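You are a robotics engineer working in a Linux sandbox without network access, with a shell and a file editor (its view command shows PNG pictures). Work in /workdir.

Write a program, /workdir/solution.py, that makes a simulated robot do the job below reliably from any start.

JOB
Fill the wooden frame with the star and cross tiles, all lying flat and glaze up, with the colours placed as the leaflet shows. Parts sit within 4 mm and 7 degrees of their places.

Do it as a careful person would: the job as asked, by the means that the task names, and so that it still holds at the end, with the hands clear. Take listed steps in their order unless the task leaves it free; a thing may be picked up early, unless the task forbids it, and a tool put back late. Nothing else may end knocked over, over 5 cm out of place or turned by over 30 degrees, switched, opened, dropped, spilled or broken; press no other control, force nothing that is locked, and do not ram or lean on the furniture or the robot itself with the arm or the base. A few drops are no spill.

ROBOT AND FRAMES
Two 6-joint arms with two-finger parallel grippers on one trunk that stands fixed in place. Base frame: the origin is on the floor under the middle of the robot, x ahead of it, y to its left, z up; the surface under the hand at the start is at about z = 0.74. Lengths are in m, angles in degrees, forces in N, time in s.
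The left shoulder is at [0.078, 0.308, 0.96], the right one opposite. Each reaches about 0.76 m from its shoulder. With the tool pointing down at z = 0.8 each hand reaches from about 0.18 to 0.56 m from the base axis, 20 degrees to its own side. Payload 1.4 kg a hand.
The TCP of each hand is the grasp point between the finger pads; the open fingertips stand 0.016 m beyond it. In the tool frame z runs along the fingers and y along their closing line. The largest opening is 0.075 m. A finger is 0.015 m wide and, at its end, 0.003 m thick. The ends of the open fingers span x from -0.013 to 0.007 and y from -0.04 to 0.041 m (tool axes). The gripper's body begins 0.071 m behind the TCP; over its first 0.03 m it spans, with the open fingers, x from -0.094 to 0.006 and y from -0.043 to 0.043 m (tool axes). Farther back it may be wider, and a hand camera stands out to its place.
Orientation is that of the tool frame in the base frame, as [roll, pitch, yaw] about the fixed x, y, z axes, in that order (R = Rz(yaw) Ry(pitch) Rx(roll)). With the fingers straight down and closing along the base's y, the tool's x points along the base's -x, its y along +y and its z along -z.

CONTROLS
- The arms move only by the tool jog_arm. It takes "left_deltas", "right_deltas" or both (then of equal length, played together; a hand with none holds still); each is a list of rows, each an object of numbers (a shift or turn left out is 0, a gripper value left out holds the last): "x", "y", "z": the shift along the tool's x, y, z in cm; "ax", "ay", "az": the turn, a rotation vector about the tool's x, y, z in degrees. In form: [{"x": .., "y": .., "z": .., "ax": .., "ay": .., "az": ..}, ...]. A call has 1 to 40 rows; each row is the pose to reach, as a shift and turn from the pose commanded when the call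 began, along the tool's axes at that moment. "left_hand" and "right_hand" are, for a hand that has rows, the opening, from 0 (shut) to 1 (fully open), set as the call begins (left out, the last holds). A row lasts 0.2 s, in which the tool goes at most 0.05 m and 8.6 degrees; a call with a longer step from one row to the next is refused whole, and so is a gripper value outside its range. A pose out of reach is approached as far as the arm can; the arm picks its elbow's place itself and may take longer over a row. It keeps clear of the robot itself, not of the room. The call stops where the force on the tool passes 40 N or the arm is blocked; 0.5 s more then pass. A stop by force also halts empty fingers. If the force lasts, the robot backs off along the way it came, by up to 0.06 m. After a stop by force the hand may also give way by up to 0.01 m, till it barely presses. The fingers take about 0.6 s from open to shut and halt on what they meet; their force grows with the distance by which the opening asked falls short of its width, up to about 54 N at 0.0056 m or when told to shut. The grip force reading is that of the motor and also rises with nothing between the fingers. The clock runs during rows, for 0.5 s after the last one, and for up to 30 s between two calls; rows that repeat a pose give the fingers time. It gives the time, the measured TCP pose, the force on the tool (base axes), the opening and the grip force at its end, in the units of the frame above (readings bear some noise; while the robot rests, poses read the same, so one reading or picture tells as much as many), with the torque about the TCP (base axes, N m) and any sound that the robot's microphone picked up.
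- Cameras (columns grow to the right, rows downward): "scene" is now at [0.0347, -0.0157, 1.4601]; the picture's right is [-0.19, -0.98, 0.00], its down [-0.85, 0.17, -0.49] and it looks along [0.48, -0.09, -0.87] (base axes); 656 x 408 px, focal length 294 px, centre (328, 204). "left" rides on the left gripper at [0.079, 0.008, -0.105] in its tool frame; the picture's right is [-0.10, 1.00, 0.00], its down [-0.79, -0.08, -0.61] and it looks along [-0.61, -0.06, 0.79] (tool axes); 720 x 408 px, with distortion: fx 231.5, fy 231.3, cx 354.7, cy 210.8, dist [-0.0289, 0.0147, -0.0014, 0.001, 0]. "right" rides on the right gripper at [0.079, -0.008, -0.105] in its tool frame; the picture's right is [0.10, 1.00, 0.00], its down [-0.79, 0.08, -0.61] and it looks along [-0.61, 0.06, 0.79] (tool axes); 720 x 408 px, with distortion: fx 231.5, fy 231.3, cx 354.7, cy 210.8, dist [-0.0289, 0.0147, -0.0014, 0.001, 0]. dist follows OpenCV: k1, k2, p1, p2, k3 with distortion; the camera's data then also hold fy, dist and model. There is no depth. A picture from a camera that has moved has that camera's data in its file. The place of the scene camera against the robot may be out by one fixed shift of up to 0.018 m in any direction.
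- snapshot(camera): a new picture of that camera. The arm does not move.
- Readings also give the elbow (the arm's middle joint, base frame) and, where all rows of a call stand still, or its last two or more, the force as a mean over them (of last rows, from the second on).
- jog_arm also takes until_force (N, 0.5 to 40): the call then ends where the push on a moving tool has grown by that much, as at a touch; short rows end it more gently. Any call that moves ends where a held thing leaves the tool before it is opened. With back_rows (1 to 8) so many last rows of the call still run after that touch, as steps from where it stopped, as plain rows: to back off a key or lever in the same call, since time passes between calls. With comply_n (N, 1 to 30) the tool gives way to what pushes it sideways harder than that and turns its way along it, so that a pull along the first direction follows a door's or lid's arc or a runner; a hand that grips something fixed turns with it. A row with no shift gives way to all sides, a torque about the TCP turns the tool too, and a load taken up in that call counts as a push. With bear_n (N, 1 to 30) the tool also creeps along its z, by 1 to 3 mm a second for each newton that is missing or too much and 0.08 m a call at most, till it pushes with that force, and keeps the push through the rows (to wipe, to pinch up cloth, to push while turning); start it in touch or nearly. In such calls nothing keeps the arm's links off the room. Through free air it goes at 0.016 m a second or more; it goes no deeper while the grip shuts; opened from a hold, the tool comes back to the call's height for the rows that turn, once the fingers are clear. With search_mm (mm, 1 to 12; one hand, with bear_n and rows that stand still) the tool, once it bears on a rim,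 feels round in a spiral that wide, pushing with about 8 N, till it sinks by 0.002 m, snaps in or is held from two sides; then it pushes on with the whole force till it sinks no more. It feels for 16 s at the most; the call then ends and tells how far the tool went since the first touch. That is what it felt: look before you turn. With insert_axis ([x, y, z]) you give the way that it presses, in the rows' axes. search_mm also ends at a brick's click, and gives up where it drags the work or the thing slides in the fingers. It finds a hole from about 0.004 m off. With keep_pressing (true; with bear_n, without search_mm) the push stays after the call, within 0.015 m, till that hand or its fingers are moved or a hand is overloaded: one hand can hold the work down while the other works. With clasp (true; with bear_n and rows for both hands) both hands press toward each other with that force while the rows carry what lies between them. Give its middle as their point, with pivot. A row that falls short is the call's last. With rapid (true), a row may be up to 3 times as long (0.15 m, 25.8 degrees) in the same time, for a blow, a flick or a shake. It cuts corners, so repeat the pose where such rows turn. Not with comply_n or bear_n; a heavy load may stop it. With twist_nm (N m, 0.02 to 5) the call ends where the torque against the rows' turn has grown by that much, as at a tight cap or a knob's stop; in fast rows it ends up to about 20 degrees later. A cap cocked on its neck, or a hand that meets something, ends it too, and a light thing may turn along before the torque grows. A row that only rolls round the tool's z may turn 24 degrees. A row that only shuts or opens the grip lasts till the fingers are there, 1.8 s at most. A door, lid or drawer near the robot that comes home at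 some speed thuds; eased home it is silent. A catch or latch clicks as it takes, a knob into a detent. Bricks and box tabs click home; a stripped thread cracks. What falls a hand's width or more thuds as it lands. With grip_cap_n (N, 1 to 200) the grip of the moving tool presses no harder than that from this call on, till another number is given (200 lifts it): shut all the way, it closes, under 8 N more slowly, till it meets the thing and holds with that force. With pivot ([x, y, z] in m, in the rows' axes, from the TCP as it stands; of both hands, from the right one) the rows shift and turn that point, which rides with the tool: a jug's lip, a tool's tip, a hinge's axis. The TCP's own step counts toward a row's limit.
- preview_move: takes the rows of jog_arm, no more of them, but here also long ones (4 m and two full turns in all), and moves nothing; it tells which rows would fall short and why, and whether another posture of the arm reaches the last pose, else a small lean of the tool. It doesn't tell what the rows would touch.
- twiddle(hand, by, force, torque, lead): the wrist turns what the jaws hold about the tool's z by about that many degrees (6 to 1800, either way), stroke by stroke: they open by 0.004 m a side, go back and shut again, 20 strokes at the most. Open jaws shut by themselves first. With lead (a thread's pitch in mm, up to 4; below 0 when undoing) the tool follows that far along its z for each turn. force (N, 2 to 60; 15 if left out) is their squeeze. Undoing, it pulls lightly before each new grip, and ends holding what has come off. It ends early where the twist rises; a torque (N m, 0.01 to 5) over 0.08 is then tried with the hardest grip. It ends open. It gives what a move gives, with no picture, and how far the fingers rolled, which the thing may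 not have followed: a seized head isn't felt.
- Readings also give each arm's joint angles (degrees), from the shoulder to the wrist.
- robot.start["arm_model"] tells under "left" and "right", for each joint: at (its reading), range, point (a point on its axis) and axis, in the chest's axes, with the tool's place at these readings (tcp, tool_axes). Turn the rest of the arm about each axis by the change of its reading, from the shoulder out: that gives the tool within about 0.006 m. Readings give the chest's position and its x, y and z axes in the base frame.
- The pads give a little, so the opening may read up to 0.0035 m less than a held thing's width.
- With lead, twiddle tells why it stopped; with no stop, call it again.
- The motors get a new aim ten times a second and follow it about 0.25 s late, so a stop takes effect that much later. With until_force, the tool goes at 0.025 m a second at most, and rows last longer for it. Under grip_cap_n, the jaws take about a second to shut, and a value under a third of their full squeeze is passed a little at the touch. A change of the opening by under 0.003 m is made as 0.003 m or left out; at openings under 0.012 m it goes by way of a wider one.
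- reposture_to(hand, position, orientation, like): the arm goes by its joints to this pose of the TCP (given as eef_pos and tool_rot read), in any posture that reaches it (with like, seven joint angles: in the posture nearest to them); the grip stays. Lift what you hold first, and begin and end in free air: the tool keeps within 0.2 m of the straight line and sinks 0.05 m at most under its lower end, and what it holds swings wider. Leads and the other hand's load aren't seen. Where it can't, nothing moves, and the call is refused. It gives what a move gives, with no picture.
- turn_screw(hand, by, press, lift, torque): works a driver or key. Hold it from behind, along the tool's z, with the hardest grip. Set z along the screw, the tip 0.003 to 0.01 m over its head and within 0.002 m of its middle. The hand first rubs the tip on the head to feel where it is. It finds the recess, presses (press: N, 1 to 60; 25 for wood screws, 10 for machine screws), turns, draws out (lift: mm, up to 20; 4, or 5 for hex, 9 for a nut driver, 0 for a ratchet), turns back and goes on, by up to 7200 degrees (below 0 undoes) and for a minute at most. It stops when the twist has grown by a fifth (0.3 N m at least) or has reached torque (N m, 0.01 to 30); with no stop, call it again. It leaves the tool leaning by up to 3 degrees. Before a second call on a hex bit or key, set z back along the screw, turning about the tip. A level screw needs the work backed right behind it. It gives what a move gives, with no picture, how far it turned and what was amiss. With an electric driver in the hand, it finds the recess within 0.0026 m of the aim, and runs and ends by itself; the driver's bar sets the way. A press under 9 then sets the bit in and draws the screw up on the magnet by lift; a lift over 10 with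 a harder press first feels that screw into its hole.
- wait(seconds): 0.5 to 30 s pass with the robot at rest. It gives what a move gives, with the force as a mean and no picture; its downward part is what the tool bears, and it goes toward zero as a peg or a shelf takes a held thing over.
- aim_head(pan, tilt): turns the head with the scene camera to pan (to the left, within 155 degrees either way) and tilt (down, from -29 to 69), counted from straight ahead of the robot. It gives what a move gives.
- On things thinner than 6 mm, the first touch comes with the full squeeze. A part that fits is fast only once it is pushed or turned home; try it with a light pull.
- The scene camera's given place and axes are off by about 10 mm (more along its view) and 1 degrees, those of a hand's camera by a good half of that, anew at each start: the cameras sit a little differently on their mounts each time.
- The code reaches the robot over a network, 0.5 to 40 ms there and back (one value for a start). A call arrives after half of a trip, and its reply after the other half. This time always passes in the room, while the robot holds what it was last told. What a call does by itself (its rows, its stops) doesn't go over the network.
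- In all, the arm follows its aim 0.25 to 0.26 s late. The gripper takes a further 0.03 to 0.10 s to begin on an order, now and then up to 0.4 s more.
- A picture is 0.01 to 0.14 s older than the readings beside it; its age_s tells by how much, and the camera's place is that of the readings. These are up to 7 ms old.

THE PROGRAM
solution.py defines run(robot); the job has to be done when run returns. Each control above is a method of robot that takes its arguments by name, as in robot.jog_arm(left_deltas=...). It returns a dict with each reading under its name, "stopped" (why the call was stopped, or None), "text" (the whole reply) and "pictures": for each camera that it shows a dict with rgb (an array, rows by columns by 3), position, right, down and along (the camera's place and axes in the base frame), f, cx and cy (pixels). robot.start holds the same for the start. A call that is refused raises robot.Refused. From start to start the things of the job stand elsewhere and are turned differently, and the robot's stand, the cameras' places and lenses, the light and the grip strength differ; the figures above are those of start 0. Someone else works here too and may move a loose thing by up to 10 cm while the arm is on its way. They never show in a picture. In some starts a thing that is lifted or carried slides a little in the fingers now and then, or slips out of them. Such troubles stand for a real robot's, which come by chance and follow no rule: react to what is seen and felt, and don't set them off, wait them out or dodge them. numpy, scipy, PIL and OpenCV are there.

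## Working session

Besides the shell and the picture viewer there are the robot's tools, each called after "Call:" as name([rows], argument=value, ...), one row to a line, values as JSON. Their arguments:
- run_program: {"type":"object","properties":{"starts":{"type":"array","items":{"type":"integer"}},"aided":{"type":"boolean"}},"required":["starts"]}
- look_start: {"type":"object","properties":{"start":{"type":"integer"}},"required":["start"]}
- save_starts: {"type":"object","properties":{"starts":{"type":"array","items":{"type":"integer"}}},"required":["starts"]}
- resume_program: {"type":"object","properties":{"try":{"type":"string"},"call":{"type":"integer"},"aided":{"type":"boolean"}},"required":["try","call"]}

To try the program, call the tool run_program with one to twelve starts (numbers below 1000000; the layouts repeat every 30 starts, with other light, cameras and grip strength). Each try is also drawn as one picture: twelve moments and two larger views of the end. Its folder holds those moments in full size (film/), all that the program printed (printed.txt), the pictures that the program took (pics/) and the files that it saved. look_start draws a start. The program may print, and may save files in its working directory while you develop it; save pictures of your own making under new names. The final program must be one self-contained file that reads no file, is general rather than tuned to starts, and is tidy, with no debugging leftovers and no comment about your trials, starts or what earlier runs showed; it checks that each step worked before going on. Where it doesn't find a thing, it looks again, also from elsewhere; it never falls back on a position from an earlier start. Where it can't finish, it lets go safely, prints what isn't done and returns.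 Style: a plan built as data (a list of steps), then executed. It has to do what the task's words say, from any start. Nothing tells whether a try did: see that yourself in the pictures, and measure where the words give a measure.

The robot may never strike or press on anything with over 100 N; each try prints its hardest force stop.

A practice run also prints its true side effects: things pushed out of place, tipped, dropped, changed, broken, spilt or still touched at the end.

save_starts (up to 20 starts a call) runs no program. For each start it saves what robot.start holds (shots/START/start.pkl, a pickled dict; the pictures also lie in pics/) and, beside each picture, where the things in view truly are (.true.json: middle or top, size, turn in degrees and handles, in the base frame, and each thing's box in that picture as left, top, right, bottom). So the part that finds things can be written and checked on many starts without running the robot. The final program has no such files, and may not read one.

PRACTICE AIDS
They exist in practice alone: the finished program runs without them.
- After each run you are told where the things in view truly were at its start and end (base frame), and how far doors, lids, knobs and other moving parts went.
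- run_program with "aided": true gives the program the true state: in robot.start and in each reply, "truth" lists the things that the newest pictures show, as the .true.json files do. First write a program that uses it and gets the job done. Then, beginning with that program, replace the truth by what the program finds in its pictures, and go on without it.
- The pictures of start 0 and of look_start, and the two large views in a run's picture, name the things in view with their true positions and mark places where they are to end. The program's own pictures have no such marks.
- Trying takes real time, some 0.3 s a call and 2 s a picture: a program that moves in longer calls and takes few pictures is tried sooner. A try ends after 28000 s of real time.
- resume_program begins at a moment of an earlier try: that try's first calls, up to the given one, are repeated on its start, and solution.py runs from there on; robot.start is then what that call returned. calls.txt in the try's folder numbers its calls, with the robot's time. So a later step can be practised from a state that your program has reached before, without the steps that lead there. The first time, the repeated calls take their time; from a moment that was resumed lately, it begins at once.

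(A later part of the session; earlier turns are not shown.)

View /workdir/dev/a.png

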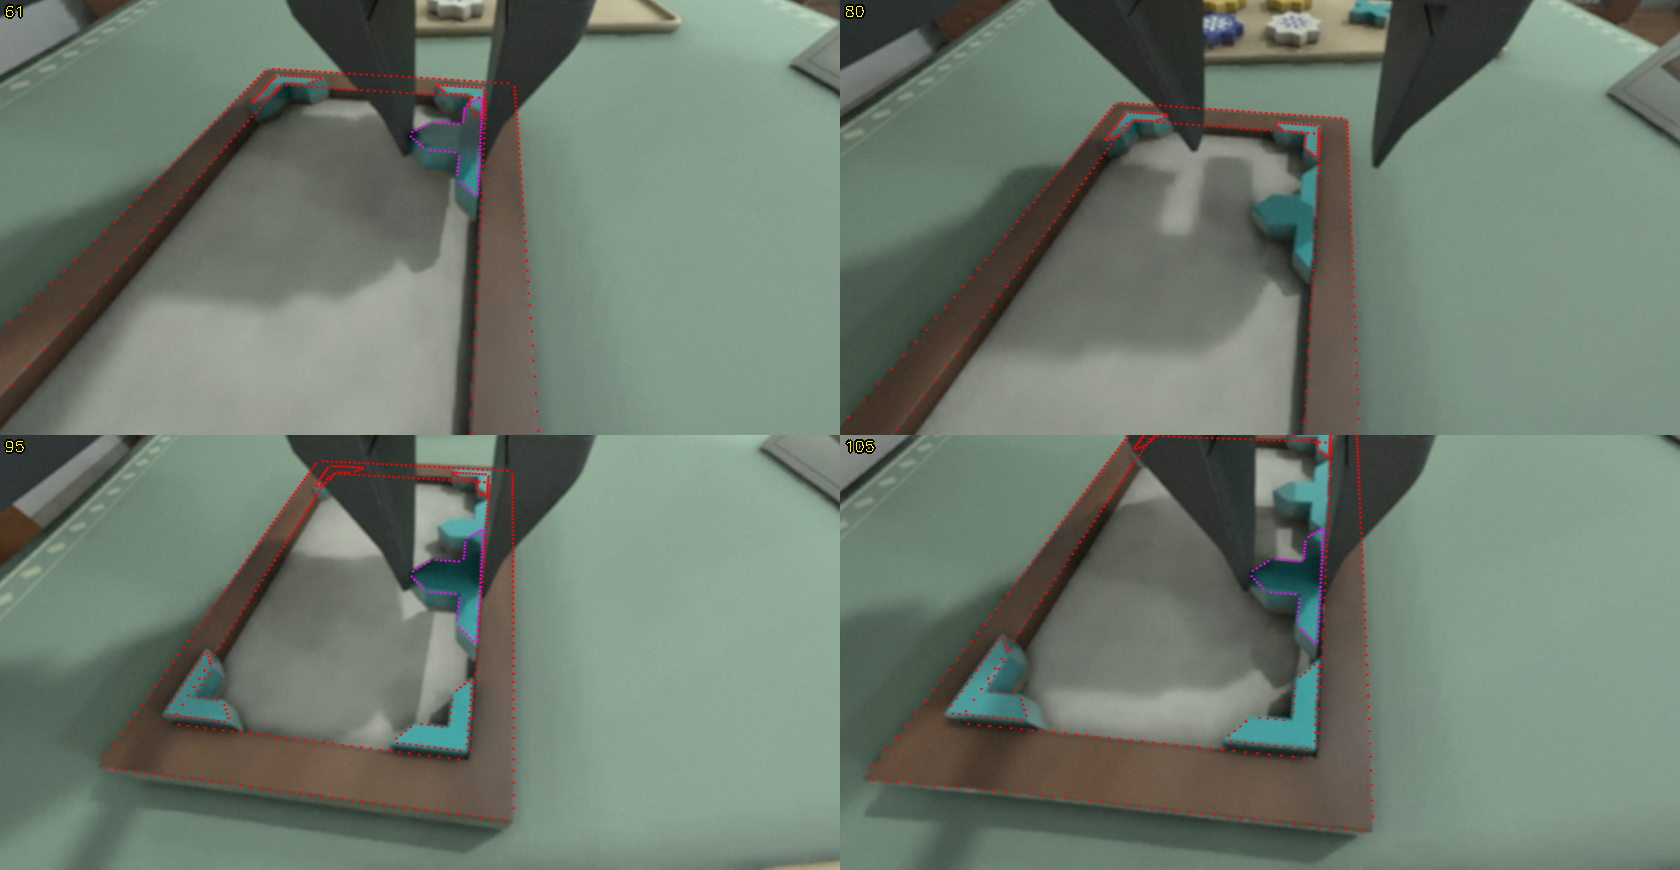

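```bash
cd /workdir; ls; wc -l src/*.py dev/*.py; cat src/a_geometry.py src/b_vision.py
```

```text
build.sh
dev
pics
runs
shots
solution.py
src
start0
  130 src/a_geometry.py
  152 src/b_vision.py
  216 src/c_arm.py
  278 src/d_job.py
   10 dev/an1.py
   19 dev/an2.py
   15 dev/an3.py
   30 dev/an4.py
   22 dev/an5.py
   10 dev/an6.py
   18 dev/an7.py
   39 dev/an8.py
   78 dev/base.py
   12 dev/crop.py
   75 dev/debug.py
   27 dev/e1.py
   21 dev/e2.py
   21 dev/e3.py
   14 dev/e4.py
   54 dev/geo1.py
   17 dev/geo2.py
   48 dev/geo3.py
   15 dev/grid.py
   19 dev/kin0.py
   41 dev/kin1.py
   29 dev/lib.py
   13 dev/mont.py
    9 dev/ov.py
   14 dev/show.py
   12 dev/t1.py
   34 dev/t2.py
   85 dev/vis0.py
   24 dev/x1.py
   24 dev/x2.py
 1625 total
"""Lays the star and cross tiles into the wooden frame, in the order and colours of the leaflet.

The arms are soft and their readings are some millimetres off, so every grip and every insertion is steered by
the hand's own camera: edge models of the frame, the tiles and the fingers are fitted to its pictures.
Lengths are in metres and angles in radians; poses are 4 x 4 matrices.
"""
from dataclasses import dataclass

import cv2
import numpy as np
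from numpy.linalg import inv, norm
from scipy.spatial.transform import Rotation

MM = 0.001
DEG = np.pi / 180


# ---------------------------------------------------------------- poses

def rigid(rotation=np.eye(3), shift=(0, 0, 0)):
    pose = np.eye(4)
    pose[:3, :3], pose[:3, 3] = rotation, shift
    return pose


def twist(motion):
    """The pose given by a shift and a rotation vector."""
    motion = np.array(motion, float)
    return rigid(cv2.Rodrigues(motion[3:])[0], motion[:3])


def untwist(pose):
    return np.r_[pose[:3, 3], Rotation.from_matrix(pose[:3, :3]).as_rotvec()]


def shift(x=0.0, y=0.0, z=0.0):
    return rigid(shift=(x, y, z))


def turn(axis, angle):
    return twist(np.eye(6)[3 + "xyz".index(axis)] * angle)


def planar(x, y, yaw, z=0.0):
    return twist([x, y, z, 0, 0, yaw])


def heading(pose):
    return np.arctan2(pose[1, 0], pose[0, 0])


def lean(pose):
    return np.arccos(np.clip(pose[2, 2], -1, 1))


def level(pose, z):
    """The same place and heading, but flat and at height z."""
    return planar(pose[0, 3], pose[1, 3], heading(pose), z)


def apply(pose, points):
    return points @ pose[:3, :3].T + pose[:3, 3]


def apart(a, b):
    return norm(a[:2, 3] - b[:2, 3])


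def wrap(angle, period=2 * np.pi):
    return (angle + period / 2) % period - period / 2


# ---------------------------------------------------------------- the parts
# Each part has its origin on its lattice point, at the height of the glaze.

TABLE = 0.74
TRAY = TABLE + 6 * MM
THICK = 17 * MM
FRAME_TOP = TABLE + 35 * MM
RIM = -8 * MM
OUTER, INNER = (82.3 * MM, 114.4 * MM), (64.5 * MM, 96.5 * MM)
S = 32 * MM
A = S / np.sqrt(2)
B = S - A
FACE_INSET = 0.7 * MM


def raised(polygon, z=0.0):
    return np.c_[polygon, np.full(len(polygon), z)]


def fourfold(quarter):
    return np.vstack([apply(turn("z", k * np.pi / 2), raised(quarter))[:, :2] for k in range(4)])


def rectangle(x, y):
    return np.array([(-x, -y), (x, -y), (x, y), (-x, y)])


def inset(polygon, by):
    along = np.roll(polygon, -1, 0) - polygon
    after = along[:, ::-1] * [-1, 1] / norm(along, axis=1)[:, None]
    before = np.roll(after, 1, 0)
    return polygon + by * (after + before) / (1 + (after * before).sum(1))[:, None]


def along_lines(starts, ends, spacing):
    """Edge samples: rows of a point and the edge's direction there."""
    rows = []
    for a, b in zip(np.array(starts, float), np.array(ends, float)):
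        count = max(1, round(norm(b - a) / spacing) - 1)
        rows += [np.r_[a + (b - a) * k / (count + 1), (b - a) / norm(b - a)] for k in range(1, count + 1)]
    return np.array(rows)


def around(corners, spacing):
    return along_lines(corners, np.roll(corners, -1, 0), spacing)


OUTLINE = {kind: raised(inset(np.array(polygon), FACE_INSET)) for kind, polygon in {
    "star": fourfold([(S, 0), (A, B), (A, A), (B, A)]),
    "cross": fourfold([(S, 0), (A, B), (B, B), (B, A)]),
    "half": [(0, S), (0, -S), (B, -A), (B, -B), (A, -B), (S, 0), (A, B), (B, B), (B, A)],
    "corner": [(0, 0), (S, 0), (A, B), (B, B), (B, A), (0, S)],
}.items()}
CORNERS = [apply(planar(x, y, k * np.pi / 2), OUTLINE["corner"]) for k, (x, y) in enumerate(rectangle(2 * S, 3 * S))]
SYMMETRY = {"star": np.pi / 4, "cross": np.pi / 2, "half": 2 * np.pi, "frame": np.pi}
EDGES = {kind: around(OUTLINE[kind], 2 * MM) for kind in ("star", "cross", "half")}
EDGES["frame"] = np.vstack([around(raised(rectangle(*size), RIM), 4 * MM) for size in (OUTER, INNER)]
                           + [around(corner, 2.5 * MM) for corner in CORNERS])


# ---------------------------------------------------------------- pictures

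class View:
    """A picture, its camera, and a mask of the pixels that the hand covers."""

    def __init__(self, picture):
        self.image = np.asarray(picture["rgb"], np.float32)
        self.focus = np.array([picture["f"], picture.get("fy", picture["f"])])
        self.centre = np.array([picture["cx"], picture["cy"]])
        self.distortion = picture.get("dist", np.zeros(5))
        axes = np.transpose([picture["right"], picture["down"], picture["along"]])
        self.pose = rigid(Rotation.from_matrix(axes).as_matrix(), picture["position"])
        self.free = np.ones(self.image.shape[:2], np.float32)

    def project(self, points):
        """Pixels of points that are given in the camera's axes."""
        depth = np.maximum(points[..., 2], 0.01)
        x, y = np.clip(points[..., 0] / depth, -3, 3), np.clip(points[..., 1] / depth, -3, 3)
        k1, k2, p1, p2, k3 = self.distortion
        r2 = x * x + y * y
        k = 1 + r2 * (k1 + r2 * (k2 + r2 * k3))
        bent = [x * k + 2 * p1 * x * y + p2 * (r2 + 2 * x * x), y * k + p1 * (r2 + 2 * y * y) + 2 * p2 * x * y]
        return np.stack(bent, -1) * self.focus + self.centre

    def pixels(self, points):
        return self.project(apply(inv(self.pose), points))

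    def colours(self, pixels):
        return cv2.remap(self.image, pixels.astype(np.float32), None, cv2.INTER_CUBIC, borderMode=cv2.BORDER_REPLICATE)

    def shows(self, pixels):
        return cv2.remap(self.free, pixels.astype(np.float32), None, cv2.INTER_LINEAR) > 0.99

    def cover(self, points, margin):
        """Masks the convex hull of points that are given in the camera's axes."""
        hull = cv2.convexHull(self.project(points).round().astype(np.int32))
        cv2.fillConvexPoly(self.free, hull, 0)
        cv2.polylines(self.free, [hull], True, 0, 2 * margin)


def ground_grid(middle, reach, cell, z):
    """Points of a level plane, indexed by x and y."""
    steps = [np.arange(-r, r + cell / 2, cell) for r in np.broadcast_to(reach, 2)]
    x, y = np.meshgrid(middle[0] + steps[0], middle[1] + steps[1], indexing="ij")
    return np.stack([x, y, np.full_like(x, z)], -1)


def search(view, kind, grid, yaws, count):
    """The best poses of a part lying flat in the grid's plane, by the directions of the edges seen there."""
    cell = grid[1, 0, 0] - grid[0, 0, 0]
    pixels = view.pixels(grid)
    top = cv2.GaussianBlur(view.colours(pixels), (0, 0), 0.8)
    dx, dy = np.gradient(top, axis=(0, 1)) / (cv2.blur(top.mean(2), (9, 9))[..., None] + 25)
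    field = ((dx + 1j * dy) ** 2).sum(2) / ((dx * dx + dy * dy).sum(2) + 0.04 ** 2) * view.shows(pixels)
    field = np.dstack([field.real, field.imag]).astype(np.float32)
    edges = EDGES[kind]
    half = int(norm(edges[:, :2], axis=1).max() / cell) + 2
    field = np.pad(field, ((half, half), (half, half), (0, 0)))
    best, best_yaw = np.zeros(grid.shape[:2]), np.zeros(grid.shape[:2])
    for yaw in yaws:
        cells = (apply(turn("z", yaw), edges[:, :3])[:, :2] / cell).round().astype(int) + half
        doubled = 2 * (np.arctan2(edges[:, 4], edges[:, 3]) + yaw + np.pi / 2)
        template = np.zeros((2 * half + 1, 2 * half + 1, 2), np.float32)
        np.add.at(template, tuple(cells.T), np.c_[np.cos(doubled), np.sin(doubled)] / len(edges))
        score = cv2.matchTemplate(field, template, cv2.TM_CCORR)
        best_yaw[score > best], best = yaw, np.maximum(score, best)
    peaks = np.argwhere((best >= cv2.dilate(best, np.ones((7, 7)))) & (best > 0.2))
    peaks = sorted(map(tuple, peaks), key=lambda at: -best[at])[:count]
    return [planar(*grid[at][:2], best_yaw[at], grid[at][2]) for at in peaks]


def all_yaws(kind, step=5 * DEG):
    return np.arange(0, SYMMETRY[kind], step)


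def edge_offsets(view, pixels, along, width):
    """The three strongest edges across each sample within width pixels: their offsets and their qualities."""
    steps = np.arange(-width - 1.5, width + 1.6, 0.5)
    line = pixels[:, None] + steps[None, :, None] * (along[:, None, ::-1] * [-1, 1])
    profile = sum(view.colours(line + k * along[:, None]) for k in (-1, 0, 1)) / 3
    profile /= profile.mean((1, 2), keepdims=True) + 25
    slope = norm(profile[:, 4:] - profile[:, :-4] + profile[:, 3:-1] - profile[:, 1:-3], axis=2)
    before, at, after = slope[:, :-2], slope[:, 1:-1], slope[:, 2:]
    strength = np.where((at > before) & (at >= after), at, 0)
    offsets = steps[3:-3] + 0.25 * (before - after) / np.minimum(before - 2 * at + after, -1e-9)
    strongest = np.argsort(-strength, 1)[:, :3]
    strength, offsets = np.take_along_axis(strength, strongest, 1), np.take_along_axis(offsets, strongest, 1)
    return np.where(strength > 0, offsets, 0), strength ** 2 / (strength ** 2 + 0.2 ** 2)


@dataclass
class Fit:
    pose: np.ndarray        # of the part, in the camera's axes
    amounts: np.ndarray     # of the free motions
    spread: np.ndarray      # their covariance
    score: float            # mean quality of the edges found, 0 to 1
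    seen: float             # share of the samples that is in sight


FINE, WIDE = (4, 2.5, 2), (12, 8, 5, 3, 2, 2)


def fit(view, edges, pose, freedom, widths, start=None):
    """Fits edge samples to the picture, from the part's pose in the camera's axes.

    The columns of freedom are the motions (in the part's axes) that are expected as one standard deviation.
    """
    amounts = np.zeros(freedom.shape[1]) if start is None else start
    for width in widths:
        now = pose @ twist(freedom @ amounts)
        points = apply(now, edges[:, :3])
        pixels = view.project(points)
        shown = view.shows(pixels[None])[0]
        if shown.sum() < 12:
            return Fit(now, amounts, np.eye(len(amounts)), 0.0, 0.0)
        points, pixels = points[shown], pixels[shown]
        along = view.project(points + 0.1 * MM * edges[shown, 3:] @ now[:3, :3].T) - pixels
        along /= norm(along, axis=1)[:, None] + 1e-12
        across = along[:, ::-1] * [-1, 1] * view.focus / points[:, 2:]
        pull = np.c_[across, -(across * points[:, :2]).sum(1) / points[:, 2]] @ now[:3, :3]
        jacobian = np.c_[pull, np.cross(edges[shown, :3], pull)] @ freedom
        offsets, quality = edge_offsets(view, pixels, along, width)
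        step = np.zeros(len(amounts))
        for blur in np.geomspace(width / 2, max(width / 5, 0.5), 5):
            match = quality * np.exp(-0.5 * ((offsets - (jacobian @ step)[:, None]) / blur) ** 2)
            weights = match / (match.sum(1, keepdims=True) + 0.15) / max(blur, 0.8) ** 2
            information = jacobian.T @ (jacobian * weights.sum(1)[:, None]) + np.eye(len(amounts))
            step = np.linalg.solve(information, jacobian.T @ (weights * offsets).sum(1) - amounts)
        amounts = amounts + step
    return Fit(pose @ twist(freedom @ amounts), amounts, inv(information), match.max(1).mean(), shown.mean())


def merit(found):
    return found.score * min(1.0, found.seen + 0.4) - 0.002 * found.amounts @ found.amounts


def best_fit(view, edges, pose, freedom, tries, enough=0.75):
    """The best of several fits that begin at scattered poses."""
    scatter = np.random.default_rng(0).normal(size=(tries, freedom.shape[1]))
    best = fit(view, edges, pose, freedom, FINE)
    for start in [None, *scatter]:
        best = max(best, fit(view, edges, pose, freedom, WIDE, start), key=merit)
        if merit(best) > enough:
            break
    return best


def loose(x=0.0, y=0.0, z=0.0, tilt=0.0, yaw=0.0):
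    """Freedom of a part, in millimetres and degrees."""
    return np.diag([x * MM, y * MM, z * MM, tilt * DEG, tilt * DEG, yaw * DEG])
```

```bash
cd /workdir; cat src/c_arm.py
```

```text
# ---------------------------------------------------------------- the arms

SHOULDER = {"left": np.array([0.06, 0.3, 0.96]), "right": np.array([0.06, -0.3, 0.96])}
UPPER_ARM, FOREARM, WRIST = 0.264, (0.245, 0.06), 0.074
HAND = np.array([0.044, 0, 0.1663])
DOWN = turn("y", np.pi)
JOINT_LOW = np.array([-120, -80, 34, -83, 20, -112]) * DEG
JOINT_HIGH = np.array([120, 110, 165, 83, 160, 112]) * DEG
FRICTION = np.array([[0.35, 1.35, 0.5, 0.62, 0.6, 0.55], [-0.35, -1.45, -0.85, -0.62, -0.6, -0.55]]) * DEG
FULL_OPENING = 75 * MM
TIP = 14.8 * MM

# One finger in the tool's axes, y counted from its pad: its sections at the tip, at the knee and at the root.
FINGER = np.array([[(6.14, 2.33, 13.54), (6.14, 0, 13.54), (-6.59, 0, 15.11), (-6.59, 2.3, 15.11)],
                   [(7.16, 6.51, -14.44), (7.16, 0, -14.44), (-27.1, 0, -14.44), (-27.1, 5, -14.44)],
                   [(7.86, 24.5, -59.0), (7.86, 0, -59.0), (-57.9, 0, -59.0), (-57.9, 10, -59.0)]]) * MM
HAND_BODY = np.vstack([raised(rectangle(10 * MM, 62 * MM), z) for z in (-52 * MM, -90 * MM)])


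def fingers(opening):
    return [(FINGER + [0, opening / 2, 0]) * [1, side, 1] for side in (1, -1)]


def finger_edges(opening):
    lines = []
    for tip, knee, root in fingers(opening):
        lines += [(tip[0], knee[0]), (knee[0], (knee[0] + 2 * root[0]) / 3), (tip[2], (knee[2] + root[2]) / 2),
                  (tip[1], tip[2])]
    return along_lines(*zip(*lines), 2 * MM)


def hand_pose(x, y, z, yaw, tilt):
    """The tool pose with the fingertips at x, y, z; with a tilt above 0 they point ahead."""
    return planar(x, y, yaw, z) @ turn("y", -tilt) @ DOWN @ shift(z=-TIP)


def forward(side, q):
    upper = shift(*SHOULDER[side]) @ turn("z", q[0]) @ shift(x=0.02) @ turn("y", q[1]) @ shift(z=UPPER_ARM)
    fore = turn("y", q[2] - np.pi / 2) @ shift(x=FOREARM[0], z=FOREARM[1]) @ turn("y", q[3] - np.pi / 2)
    return upper @ fore @ shift(z=-WRIST) @ turn("x", np.pi / 2 - q[4]) @ turn("z", -q[5]) @ DOWN @ shift(*HAND)


def backward(side, pose):
    """The joint angles for a tool pose; beyond reach they are those of the straight arm."""
    x, y, z = apply(pose, -HAND) - SHOULDER[side]
    swing = np.arctan2(y, x)
    hand = turn("z", -swing) @ pose @ DOWN
    roll, pitch = np.arcsin(hand[1, 2]), np.arctan2(hand[0, 2], hand[2, 2])
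    spin = heading(turn("x", roll) @ turn("y", -pitch) @ hand)
    out, up = np.hypot(x, y) - 0.02 + WRIST * np.sin(pitch), z + WRIST * np.cos(pitch)
    fore = norm(FOREARM)
    span = np.clip(np.hypot(out, up), 0.05, UPPER_ARM + fore - 1e-6)
    shoulder = np.pi / 2 - np.arctan2(up, out) - np.arccos((UPPER_ARM ** 2 + span ** 2 - fore ** 2) / (2 * UPPER_ARM * span))
    elbow = np.pi + np.arctan2(*FOREARM[::-1]) - np.arccos((UPPER_ARM ** 2 + fore ** 2 - span ** 2) / (2 * UPPER_ARM * fore))
    return np.array([swing, shoulder, elbow, np.pi + pitch - shoulder - elbow, np.pi / 2 + roll, -spin])


def joint_room(side, pose):
    """How far the joint that is nearest to its limit keeps from it."""
    q = backward(side, pose)
    return min((q - JOINT_LOW).min(), (JOINT_HIGH - q).min())


def carried(pose, motions):
    """Motions (columns of shift and turn) in the axes that pose maps to."""
    turns = pose[:3, :3] @ motions[3:]
    return np.vstack([pose[:3, :3] @ motions[:3] + np.cross(pose[:3, 3], turns.T).T, turns])


def between(a, b, step, swing):
    """Poses on the straight way from a to b, with b."""
    motion = untwist(inv(a) @ b)
    count = int(max(norm(motion[:3]) / step, norm(motion[3:]) / swing)) + 1
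    return [a @ twist(motion * k / count) for k in range(1, count + 1)]


class Arm:
    """One arm with its camera. It learns its joints' friction and the error of their readings as it works."""

    def __init__(self, robot, side):
        self.robot, self.side = robot, side
        self.lead = FRICTION.copy()                         # how far the command must run ahead, going up and down
        self.error = np.zeros(6)                            # true joint angles less those read
        self.doubt = np.diag(np.array([0.3, 2, 2, 2.5, 2.5, 0.3]) * DEG) ** 2
        self.mounts = []                                    # the camera's place on the tool, as the robot gives it
        self.camera = None                                  # and as found from the fingers
        self.frame = None                                   # where this arm sees the frame
        self.note(robot.start)
        self.synchronise()

    @property
    def tool(self):
        return forward(self.side, self.joints + self.error)

    def note(self, reply):
        turned = Rotation.from_euler("xyz", reply[self.side + "_tool_rot"], degrees=True)
        self.read = rigid(turned.as_matrix(), reply[self.side + "_eef_pos"])
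        self.joints = backward(self.side, self.read)
        self.opening = reply[self.side + "_opening"]

    def synchronise(self):
        """Makes the commanded pose, which rows count from, a known one."""
        self.aim = self.read
        angles = Rotation.from_matrix(self.aim[:3, :3]).as_euler("xyz", degrees=True)
        self.note(self.robot.reposture_to(hand=self.side, position=self.aim[:3, 3].tolist(), orientation=angles.tolist()))

    def motions(self):
        """The tool's motion, in its own axes, for each joint."""
        q, back = self.joints + self.error, inv(self.tool)
        return np.transpose([untwist(back @ forward(self.side, q + 1e-5 * one)) / 1e-5 for one in np.eye(6)])

    def command(self, poses, opening=None):
        rows = []
        for last, pose in zip([self.aim, *poses], poses):
            rows += between(last, pose, 0.048, 8.4 * DEG)
        for first in range(0, len(rows), 40):
            motions = [untwist(inv(self.aim) @ row) * np.repeat([100, 1 / DEG], 3) for row in rows[first:first + 40]]
            order = {self.side + "_deltas": [dict(zip(("x", "y", "z", "ax", "ay", "az"), m.tolist())) for m in motions]}
            if opening is not None:
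                order[self.side + "_hand"] = float(np.clip(opening / FULL_OPENING, 0, 1))
            reply = self.robot.jog_arm(**order)
            self.note(reply)
            self.aim = rows[first:first + 40][-1]
            if reply["stopped"] or "out of reach" in reply["text"]:
                self.synchronise()
                return False
        return True

    def follow(self, path, opening=None, rest=2, learn=True):
        """Runs through joint angles (as read), each joint's command leading by its friction."""
        start, reached = self.joints, self.joints
        order, orders = start + self.lead.mean(0), []
        stuck = backward(self.side, self.aim) - start
        up, down = (self.lead + [np.clip(stuck, self.lead[0], 2 * self.lead[0]), np.clip(stuck, 2 * self.lead[1], self.lead[1])]) / 2
        for q in path:
            moving = abs(q - reached) > 0.03 * DEG
            order = np.where(moving, q + np.where(q > reached, up, down), order)
            reached = np.where(moving, q, reached)
            orders.append(forward(self.side, order))
        done = self.command(orders + orders[-1:] * rest, opening)
        travel = abs(self.joints - start)
        self.doubt = self.doubt + np.diag(np.minimum(travel, 0.2 * DEG) + 0.015 * travel + 0.03 * DEG) ** 2
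        if done and learn and rest > 1:
            for joint in np.flatnonzero(travel > 0.2 * DEG):
                way = int(order[joint] < reached[joint])
                lag = 0.85 * self.lead[way, joint] + 0.15 * (order[joint] - self.joints[joint])
                self.lead[way, joint] = FRICTION[way, joint] * np.clip(lag / FRICTION[way, joint], 0.5, 1.6)
        return done

    def go(self, *goals, step=0.035, **options):
        """Takes the tool along straight lines through the goals."""
        poses = []
        for last, goal in zip([self.tool, *goals], goals):
            poses += between(last, goal, step, 7 * DEG)
        angles = [np.clip(backward(self.side, pose), JOINT_LOW - 3 * DEG, JOINT_HIGH + 2 * DEG) for pose in poses]
        return self.follow([q - self.error for q in angles], **options)

    def nudge(self, goal, point, slack, **options):
        """A small move of a point of the tool, made by as few of the heavy joints as the slack in height allows."""
        here = shift(*apply(self.tool, point))
        wanted = untwist(inv(here) @ goal @ inv(self.tool) @ here)
        motions = carried(inv(here) @ self.tool, self.motions())
        weights = 1 / np.array([0.2 * MM, 0.2 * MM, slack, 1.2 * DEG, 1.2 * DEG, 0.3 * DEG])
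        for joints in ([3, 4, 5], [0, 3, 4, 5], [1, 3, 4, 5], [0, 1, 3, 4, 5], [0, 1, 2, 3, 4, 5]):
            step = np.zeros(6)
            step[joints] = np.linalg.lstsq(motions[:, joints] * weights[:, None], wanted * weights, rcond=None)[0]
            if abs((motions @ step - wanted) * weights).max() < 1:
                break
        count = int(norm(wanted[:3]) / (8 * MM)) + 1
        return self.follow([self.joints + step * k / count for k in range(1, count + 1)], **options)

    def grip(self, opening):
        """Sets the fingers, with the joints at rest."""
        self.follow([self.joints], opening, rest=4)

    def picture(self):
        view = View(self.robot.snapshot(camera=self.side)["pictures"][self.side])
        self.mounts.append(untwist(inv(self.read) @ view.pose))
        self.given = twist(np.median(self.mounts, 0))
        self.joints = backward(self.side, view.pose @ inv(self.given))
        return view

    def calibrate(self):
        """Finds the camera's true place on the hand from the fingers' outline; tells whether that worked."""
        freedom, scores = np.diag([4 * MM, 4 * MM, 6 * MM, 0.4 * DEG, 0.4 * DEG, 0.4 * DEG]), []
        for opening in (FULL_OPENING, 45 * MM):
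            self.grip(opening)
            view = self.picture()
            camera = self.camera if scores else self.given
            found = best_fit(view, finger_edges(self.opening), inv(camera), carried(camera, freedom), 40, 0.85)
            self.camera, freedom = inv(found.pose), freedom @ np.linalg.cholesky(found.spread)
            scores.append(found.score)
        return min(scores) > 0.65

    def look(self):
        view = self.picture()
        view.pose = self.tool @ self.camera
        for finger in fingers(self.opening):
            for part in (finger[:2], finger[1:]):
                view.cover(apply(inv(self.camera), part.reshape(-1, 3)), 2)
        view.cover(apply(inv(self.camera), HAND_BODY), 4)
        return view

    def freedom(self, pose, own):
        """What a part at this pose may seem to do: its own freedom, and the doubt about the arm."""
        return np.hstack([own, -carried(inv(pose) @ self.tool, self.motions() @ np.linalg.cholesky(self.doubt))])

    def accept(self, view, found):
        """Takes over what a fit tells about the arm, and gives the part's pose."""
        root = np.linalg.cholesky(self.doubt)
        self.error = self.error + root @ found.amounts[-6:]
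        self.doubt = root @ found.spread[-6:, -6:] @ root.T
        view.pose = self.tool @ self.camera
        return view.pose @ found.pose
```

```bash
cd /workdir; cat src/d_job.py
```

```text
# ---------------------------------------------------------------- the job

GRIP_DEPTH = 7 * MM
TRAVEL = FRAME_TOP + 50 * MM
GOOD = 0.55

# Where the fingertips take each part (x and heading in its axes) and how wide it is there.
GRIPS = {"star": [(0, (22.5 + 45 * k) * DEG, 54 * MM) for k in range(8)],
         "cross": [(0, (45 + 90 * k) * DEG, 45 * MM) for k in range(4)],
         "half": [(20.5 * MM, 0, 18 * MM), (20.5 * MM, np.pi, 18 * MM),
                  (15.7 * MM, np.pi / 2, 31 * MM), (15.7 * MM, -np.pi / 2, 31 * MM)]}
TILTS = np.arange(0, 41, 5) * DEG


class Trouble(Exception):
    """A step did not go as it should."""


@dataclass(eq=False)
class Tile:
    kind: str
    colour: str
    pose: np.ndarray


@dataclass
class Grasp:
    pose: np.ndarray    # of the tool, in the part's axes
    width: float
    tilt: float


def lifted(pose, by):
    return shift(z=by) @ pose


def strain(side, pose):
    """How awkward a tool pose is to work in; infinite where it is out of reach."""
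    room = min(joint_room(side, pose), joint_room(side, lifted(pose, 60 * MM)))
    return np.inf if room < 0 else (12 * DEG / (room + 4 * DEG)) ** 2


def glaze(view, kind, pose):
    """The colour of a tile, from its side walls and the rim of its face."""
    edges = EDGES[kind]
    outward = edges[:, [4, 3, 5]] * [1, -1, 0]
    facing = ((inv(pose)[:3, 3] - edges[:, :3]) * outward).sum(1) > 0.03
    points = np.vstack([edges[:, :3] - 2.5 * MM * outward, edges[facing, :3] - [0, 0, 4 * MM]])
    pixels = view.project(apply(pose, points))[None]
    colours = view.colours(pixels)[view.shows(pixels)] + 5
    red, green, blue = np.log(colours).T
    teal, yellow, navy = (green + blue) / 2 - red, (red + green) / 2 - blue, blue - (red + green) / 2
    if kind != "star":
        return "teal" if np.percentile(teal, 65) > 0.4 else None
    return "yellow" if np.percentile(yellow, 65) > 0.45 else "blue" if np.percentile(navy, 65) > 0.35 else "white"


class Job:
    def __init__(self, robot):
        self.robot = robot
        self.arms = {side: Arm(robot, side) for side in SHOULDER}
        self.busy = None
        self.tiles = []
        self.laid = []

    # ---- moving about

    def park(self, arm):
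        outward = 1 if arm.side == "left" else -1
        up = lifted(arm.tool, max(0, 0.87 - arm.tool[2, 3]))
        arm.go(up, hand_pose(0.25, 0.46 * outward, 0.93, 25 * DEG * outward, 0), step=0.045, rest=0)

    def travel(self, arm, goal, opening=None):
        if self.busy not in (None, arm):
            self.park(self.busy)
        self.busy = arm
        ways = [lifted(pose, max(0, TRAVEL + TIP - pose[2, 3])) for pose in (arm.tool, goal)]
        if not arm.go(*(ways if apart(arm.tool, goal) > 0.04 else []), goal, opening=opening):
            raise Trouble("the arm was stopped on its way")

    # ---- the frame

    def survey_scene(self):
        self.robot.aim_head(pan=0, tilt=62)
        view = View(self.robot.snapshot(camera="scene")["pictures"]["scene"])
        grid = ground_grid((0.5, 0), (0.3, 0.4), 2.5 * MM, FRAME_TOP + RIM)
        found = max((fit(view, EDGES["frame"], inv(view.pose) @ level(pose, FRAME_TOP), loose(10, 10, 12, 1, 4), (3, 2, 2))
                     for pose in search(view, "frame", grid, all_yaws("frame", 3 * DEG), 4)), key=merit)
        pose = view.pose @ found.pose
        return planar(*pose[:2, 3], wrap(heading(pose), np.pi), FRAME_TOP)

    def see_frame(self, arm, view):
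        def fitted(pose, own, tries):
            return best_fit(view, EDGES["frame"], inv(view.pose) @ pose, arm.freedom(pose, own), tries, 0.62)
        found = fitted(arm.frame, loose(4, 4, 0, 0, 2), 0)
        if merit(found) < 0.62:
            grid = ground_grid(arm.frame[:2, 3], 0.24, 3 * MM, FRAME_TOP + RIM)
            yaws = heading(arm.frame) + np.arange(-45, 46, 3) * DEG
            found = max([found] + [fitted(level(pose, FRAME_TOP), loose(8, 8, 0, 0, 3), 8)
                                   for pose in search(view, "frame", grid, yaws, 4)], key=merit)
        if merit(found) < 0.5:
            raise Trouble("the frame is not in sight")
        arm.frame = level(arm.accept(view, found), FRAME_TOP)
        return arm.frame

    def drag_frame(self, goal):
        options = []
        for arm in self.arms.values():
            for yaw in (-np.pi / 2, np.pi / 2):
                for tilt in TILTS:
                    pose = hand_pose(-(OUTER[0] + INNER[0]) / 2, 0, RIM - GRIP_DEPTH, yaw, tilt)
                    cost = strain(arm.side, arm.frame @ pose) + strain(arm.side, goal @ pose) + (tilt / (20 * DEG)) ** 2
                    options.append((cost, arm, pose))
        cost, arm, pose = min(options, key=lambda option: option[0])
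        self.travel(arm, lifted(arm.frame @ pose, 60 * MM), 45 * MM)
        for height in (20 * MM, 0):
            arm.go(lifted(self.see_frame(arm, arm.look()) @ pose, height))
        arm.nudge(self.see_frame(arm, arm.look()) @ pose, [0, 0, TIP], 1.5 * MM)
        arm.grip(0)
        self.see_frame(arm, arm.look())
        before = arm.tool
        arm.go(goal @ inv(arm.frame) @ arm.tool, step=0.02, learn=False)
        arm.frame = level(arm.tool @ inv(before) @ arm.frame, FRAME_TOP)
        self.see_frame(arm, arm.look())
        arm.follow([arm.joints])
        arm.grip(35 * MM)
        arm.go(lifted(arm.tool, 50 * MM))
        self.see_frame(arm, arm.look())
        for other in self.arms.values():
            other.frame = arm.frame

    # ---- finding tiles

    def spot(self, arm, view, middle, reach):
        """Enters the tiles that a picture shows about a place into the list of loose tiles."""
        grid = ground_grid(middle, reach, 1.5 * MM, TRAY + THICK)
        finds = []
        for kind in GRIPS:
            for pose in search(view, kind, grid, all_yaws(kind), 10):
                found = fit(view, EDGES[kind], inv(view.pose) @ pose, arm.freedom(pose, loose(5, 5, 3, 0, 5)), (6, 4, 2.5, 2))
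                if found.seen > 0.7 and merit(found) > GOOD and (colour := glaze(view, kind, found.pose)):
                    finds.append((merit(found), Tile(kind, colour, pose), found))
        fresh = []
        for _, tile, found in sorted(finds, key=lambda find: -find[0]):
            if all(apart(tile.pose, other.pose) > 25 * MM for other in fresh):
                fresh.append(tile)
                pose = view.pose @ found.pose
                tile.pose = level(pose, TRAY + THICK)
        fresh = [tile for tile in fresh if (abs((inv(arm.frame) @ tile.pose)[:2, 3]) > OUTER).any()]
        self.tiles = fresh + [old for old in self.tiles if all(apart(old.pose, tile.pose) > 30 * MM for tile in fresh)]

    def see_tile(self, arm, view, tile, wide=False):
        def fitted(pose):
            return best_fit(view, EDGES[tile.kind], inv(view.pose) @ pose, arm.freedom(pose, loose(3, 3, 1, 0, 4)), 2, 0.7)
        found = fitted(tile.pose)
        if wide or merit(found) < GOOD:
            grid = ground_grid(tile.pose[:2, 3], 60 * MM, 1.5 * MM, tile.pose[2, 3])
            yaws = heading(tile.pose) + np.arange(-20, 21, 5) * DEG
            found = max([found] + [fitted(pose) for pose in search(view, tile.kind, grid, yaws, 3)
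                                   if apart(pose, tile.pose) < 35 * MM], key=merit)
        if merit(found) < 0.4:
            raise Trouble("the tile is not where it was")
        pose = arm.accept(view, found)
        tile.pose = level(pose, pose[2, 3])
        return tile.pose

    # ---- handling tiles

    def choices(self, tile, target):
        for arm in self.arms.values():
            for x, yaw, width in GRIPS[tile.kind]:
                for tilt in TILTS:
                    pose = hand_pose(x, 0, -GRIP_DEPTH, yaw, tilt)
                    cost = strain(arm.side, tile.pose @ pose) + ((tilt - 5 * DEG) / (20 * DEG)) ** 2 + 2.5 * (yaw == np.pi)
                    for spin in np.arange(0, 6.2, SYMMETRY[tile.kind]) if cost < np.inf else ():
                        slot = target @ turn("z", spin)
                        place = arm.frame @ slot @ pose
                        roll = backward(arm.side, place)[5] ** 2 + backward(arm.side, tile.pose @ pose)[5] ** 2
                        yield cost + 2 * strain(arm.side, place) + 0.3 * roll, arm, tile, Grasp(pose, width, tilt), slot

    def pick(self, arm, tile, grasp):
        self.travel(arm, lifted(tile.pose @ grasp.pose, 50 * MM), FULL_OPENING)
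        self.see_tile(arm, arm.look(), tile, wide=True)
        arm.go(lifted(tile.pose @ grasp.pose, GRIP_DEPTH + 6 * MM), opening=grasp.width + 20 * MM)
        for height in (GRIP_DEPTH + 3 * MM, 0):
            for _ in range(4):
                goal = lifted(self.see_tile(arm, arm.look(), tile) @ grasp.pose, height)
                miss = apply(goal, [0, 0, TIP]) - apply(arm.tool, [0, 0, TIP])
                if norm(miss[:2]) < (3 if height else 1.2) * MM and abs(miss[2]) < (6 if height else 1.3) * MM:
                    break
                arm.nudge(goal, [0, 0, TIP], 1 * MM)
        arm.grip(0)
        self.tiles.remove(tile)
        self.held, self.hold = tile, inv(arm.tool) @ tile.pose
        self.see_held(arm, loose(2, 2, 0.5, 0.7, 4))
        arm.go(lifted(arm.tool, 35 * MM))
        self.see_held(arm, loose(1, 1, 1, 2, 2))

    def see_held(self, arm, freedom):
        view = arm.look()
        found = best_fit(view, EDGES[self.held.kind], inv(arm.camera) @ self.hold, freedom, 4, 0.6)
        if found.score < 0.35:
            raise Trouble("the tile is not in the hand")
        self.hold = arm.camera @ found.pose
        outline = OUTLINE[self.held.kind]
        view.cover(apply(found.pose, np.vstack([outline, outline - [0, 0, THICK]])), 2)
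        return view

    def insert(self, arm, slot):
        def goal(height):
            return lifted(arm.frame @ slot, height) @ inv(self.hold)

        def miss():
            self.see_frame(arm, self.see_held(arm, loose(0.5, 0.5, 0.5, 1, 1)))
            return untwist(inv(arm.frame @ slot) @ arm.tool @ self.hold)

        self.travel(arm, goal(THICK + 22 * MM))
        miss()
        arm.go(goal(THICK + 5 * MM))
        off = miss()
        for height, lateral, vertical in ((THICK + 3 * MM, 0.7 * MM, 2.5 * MM), (THICK - 4 * MM, 1 * MM, 2 * MM), (GRIP_DEPTH + 2 * MM, 1.5 * MM, 1.5 * MM)):
            for _ in range(5):
                if norm(off[:2]) < lateral and abs(off[2] - height) < vertical and abs(off[5]) < 1 * DEG and norm(off[3:5]) < 2 * DEG:
                    break
                arm.nudge(goal(height), apply(self.hold, np.array([0, 0, -THICK + 3 * MM])), 0.7 * vertical)
                off = miss()
        arm.grip(arm.opening + 7 * MM)
        self.check(arm, self.held, slot)
        arm.go(lifted(arm.tool, 35 * MM), opening=None)
        arm.grip(FULL_OPENING)
        self.check(arm, self.held, slot)
        self.laid.append((self.held, slot))

    def check(self, arm, tile, slot):
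        view = arm.look()
        pose = self.see_frame(arm, view) @ slot
        found = best_fit(view, EDGES[tile.kind], inv(view.pose) @ pose, loose(1, 1, 3, 4, 2), 6, 0.6)
        return untwist(inv(pose) @ view.pose @ found.pose), found.score

    def lay(self, kind, colour, x, y, yaw):
        target = planar(x * S, y * S, yaw * DEG)
        options = [option for tile in self.tiles if (tile.kind, tile.colour) == (kind, colour) for option in self.choices(tile, target)]
        cost, arm, tile, grasp, slot = min(options, key=lambda option: option[0])
        if cost == np.inf:
            raise Trouble("out of reach")
        self.pick(arm, tile, grasp)
        self.insert(arm, slot)

    def prepare(self):
        for arm in self.arms.values():
            self.park(arm)
        frame = self.survey_scene()
        for arm in self.arms.values():
            arm.frame = frame
            outward = 1 if arm.side == "left" else -1
            self.travel(arm, hand_pose(0.42, frame[1, 3] + 0.3 * outward, 0.89, 0, -10 * DEG))
            arm.calibrate()
            for x, y in ((0.42, 0.3), (0.47, 0.23), (0.47, 0.33)):
                self.travel(arm, hand_pose(x, frame[1, 3] + y * outward, 0.89, 0, (x - 0.45) * 5), FULL_OPENING)
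                self.spot(arm, arm.look(), (x + 0.04, frame[1, 3] + y * outward), 0.22)
        self.drag_frame(planar(0.33, frame[1, 3], -10 * DEG, FRAME_TOP))


LEAFLET = [("half", "teal", 2, 1, 180), ("half", "teal", 2, -1, 180), ("half", "teal", 0, 3, -90),
           ("star", "yellow", 1, 2, 0), ("star", "white", 1, 0, 0), ("star", "blue", 1, -2, 0),
           ("half", "teal", 0, -3, 90), ("cross", "teal", 0, 1, 0), ("cross", "teal", 0, -1, 0),
           ("star", "blue", -1, 2, 0), ("star", "white", -1, 0, 0), ("star", "yellow", -1, -2, 0),
           ("half", "teal", -2, 1, 0), ("half", "teal", -2, -1, 0)]


def run(robot):
    job = Job(robot)
    job.prepare()
    for step in LEAFLET:
        job.lay(*step)
    job.park(job.busy)
```

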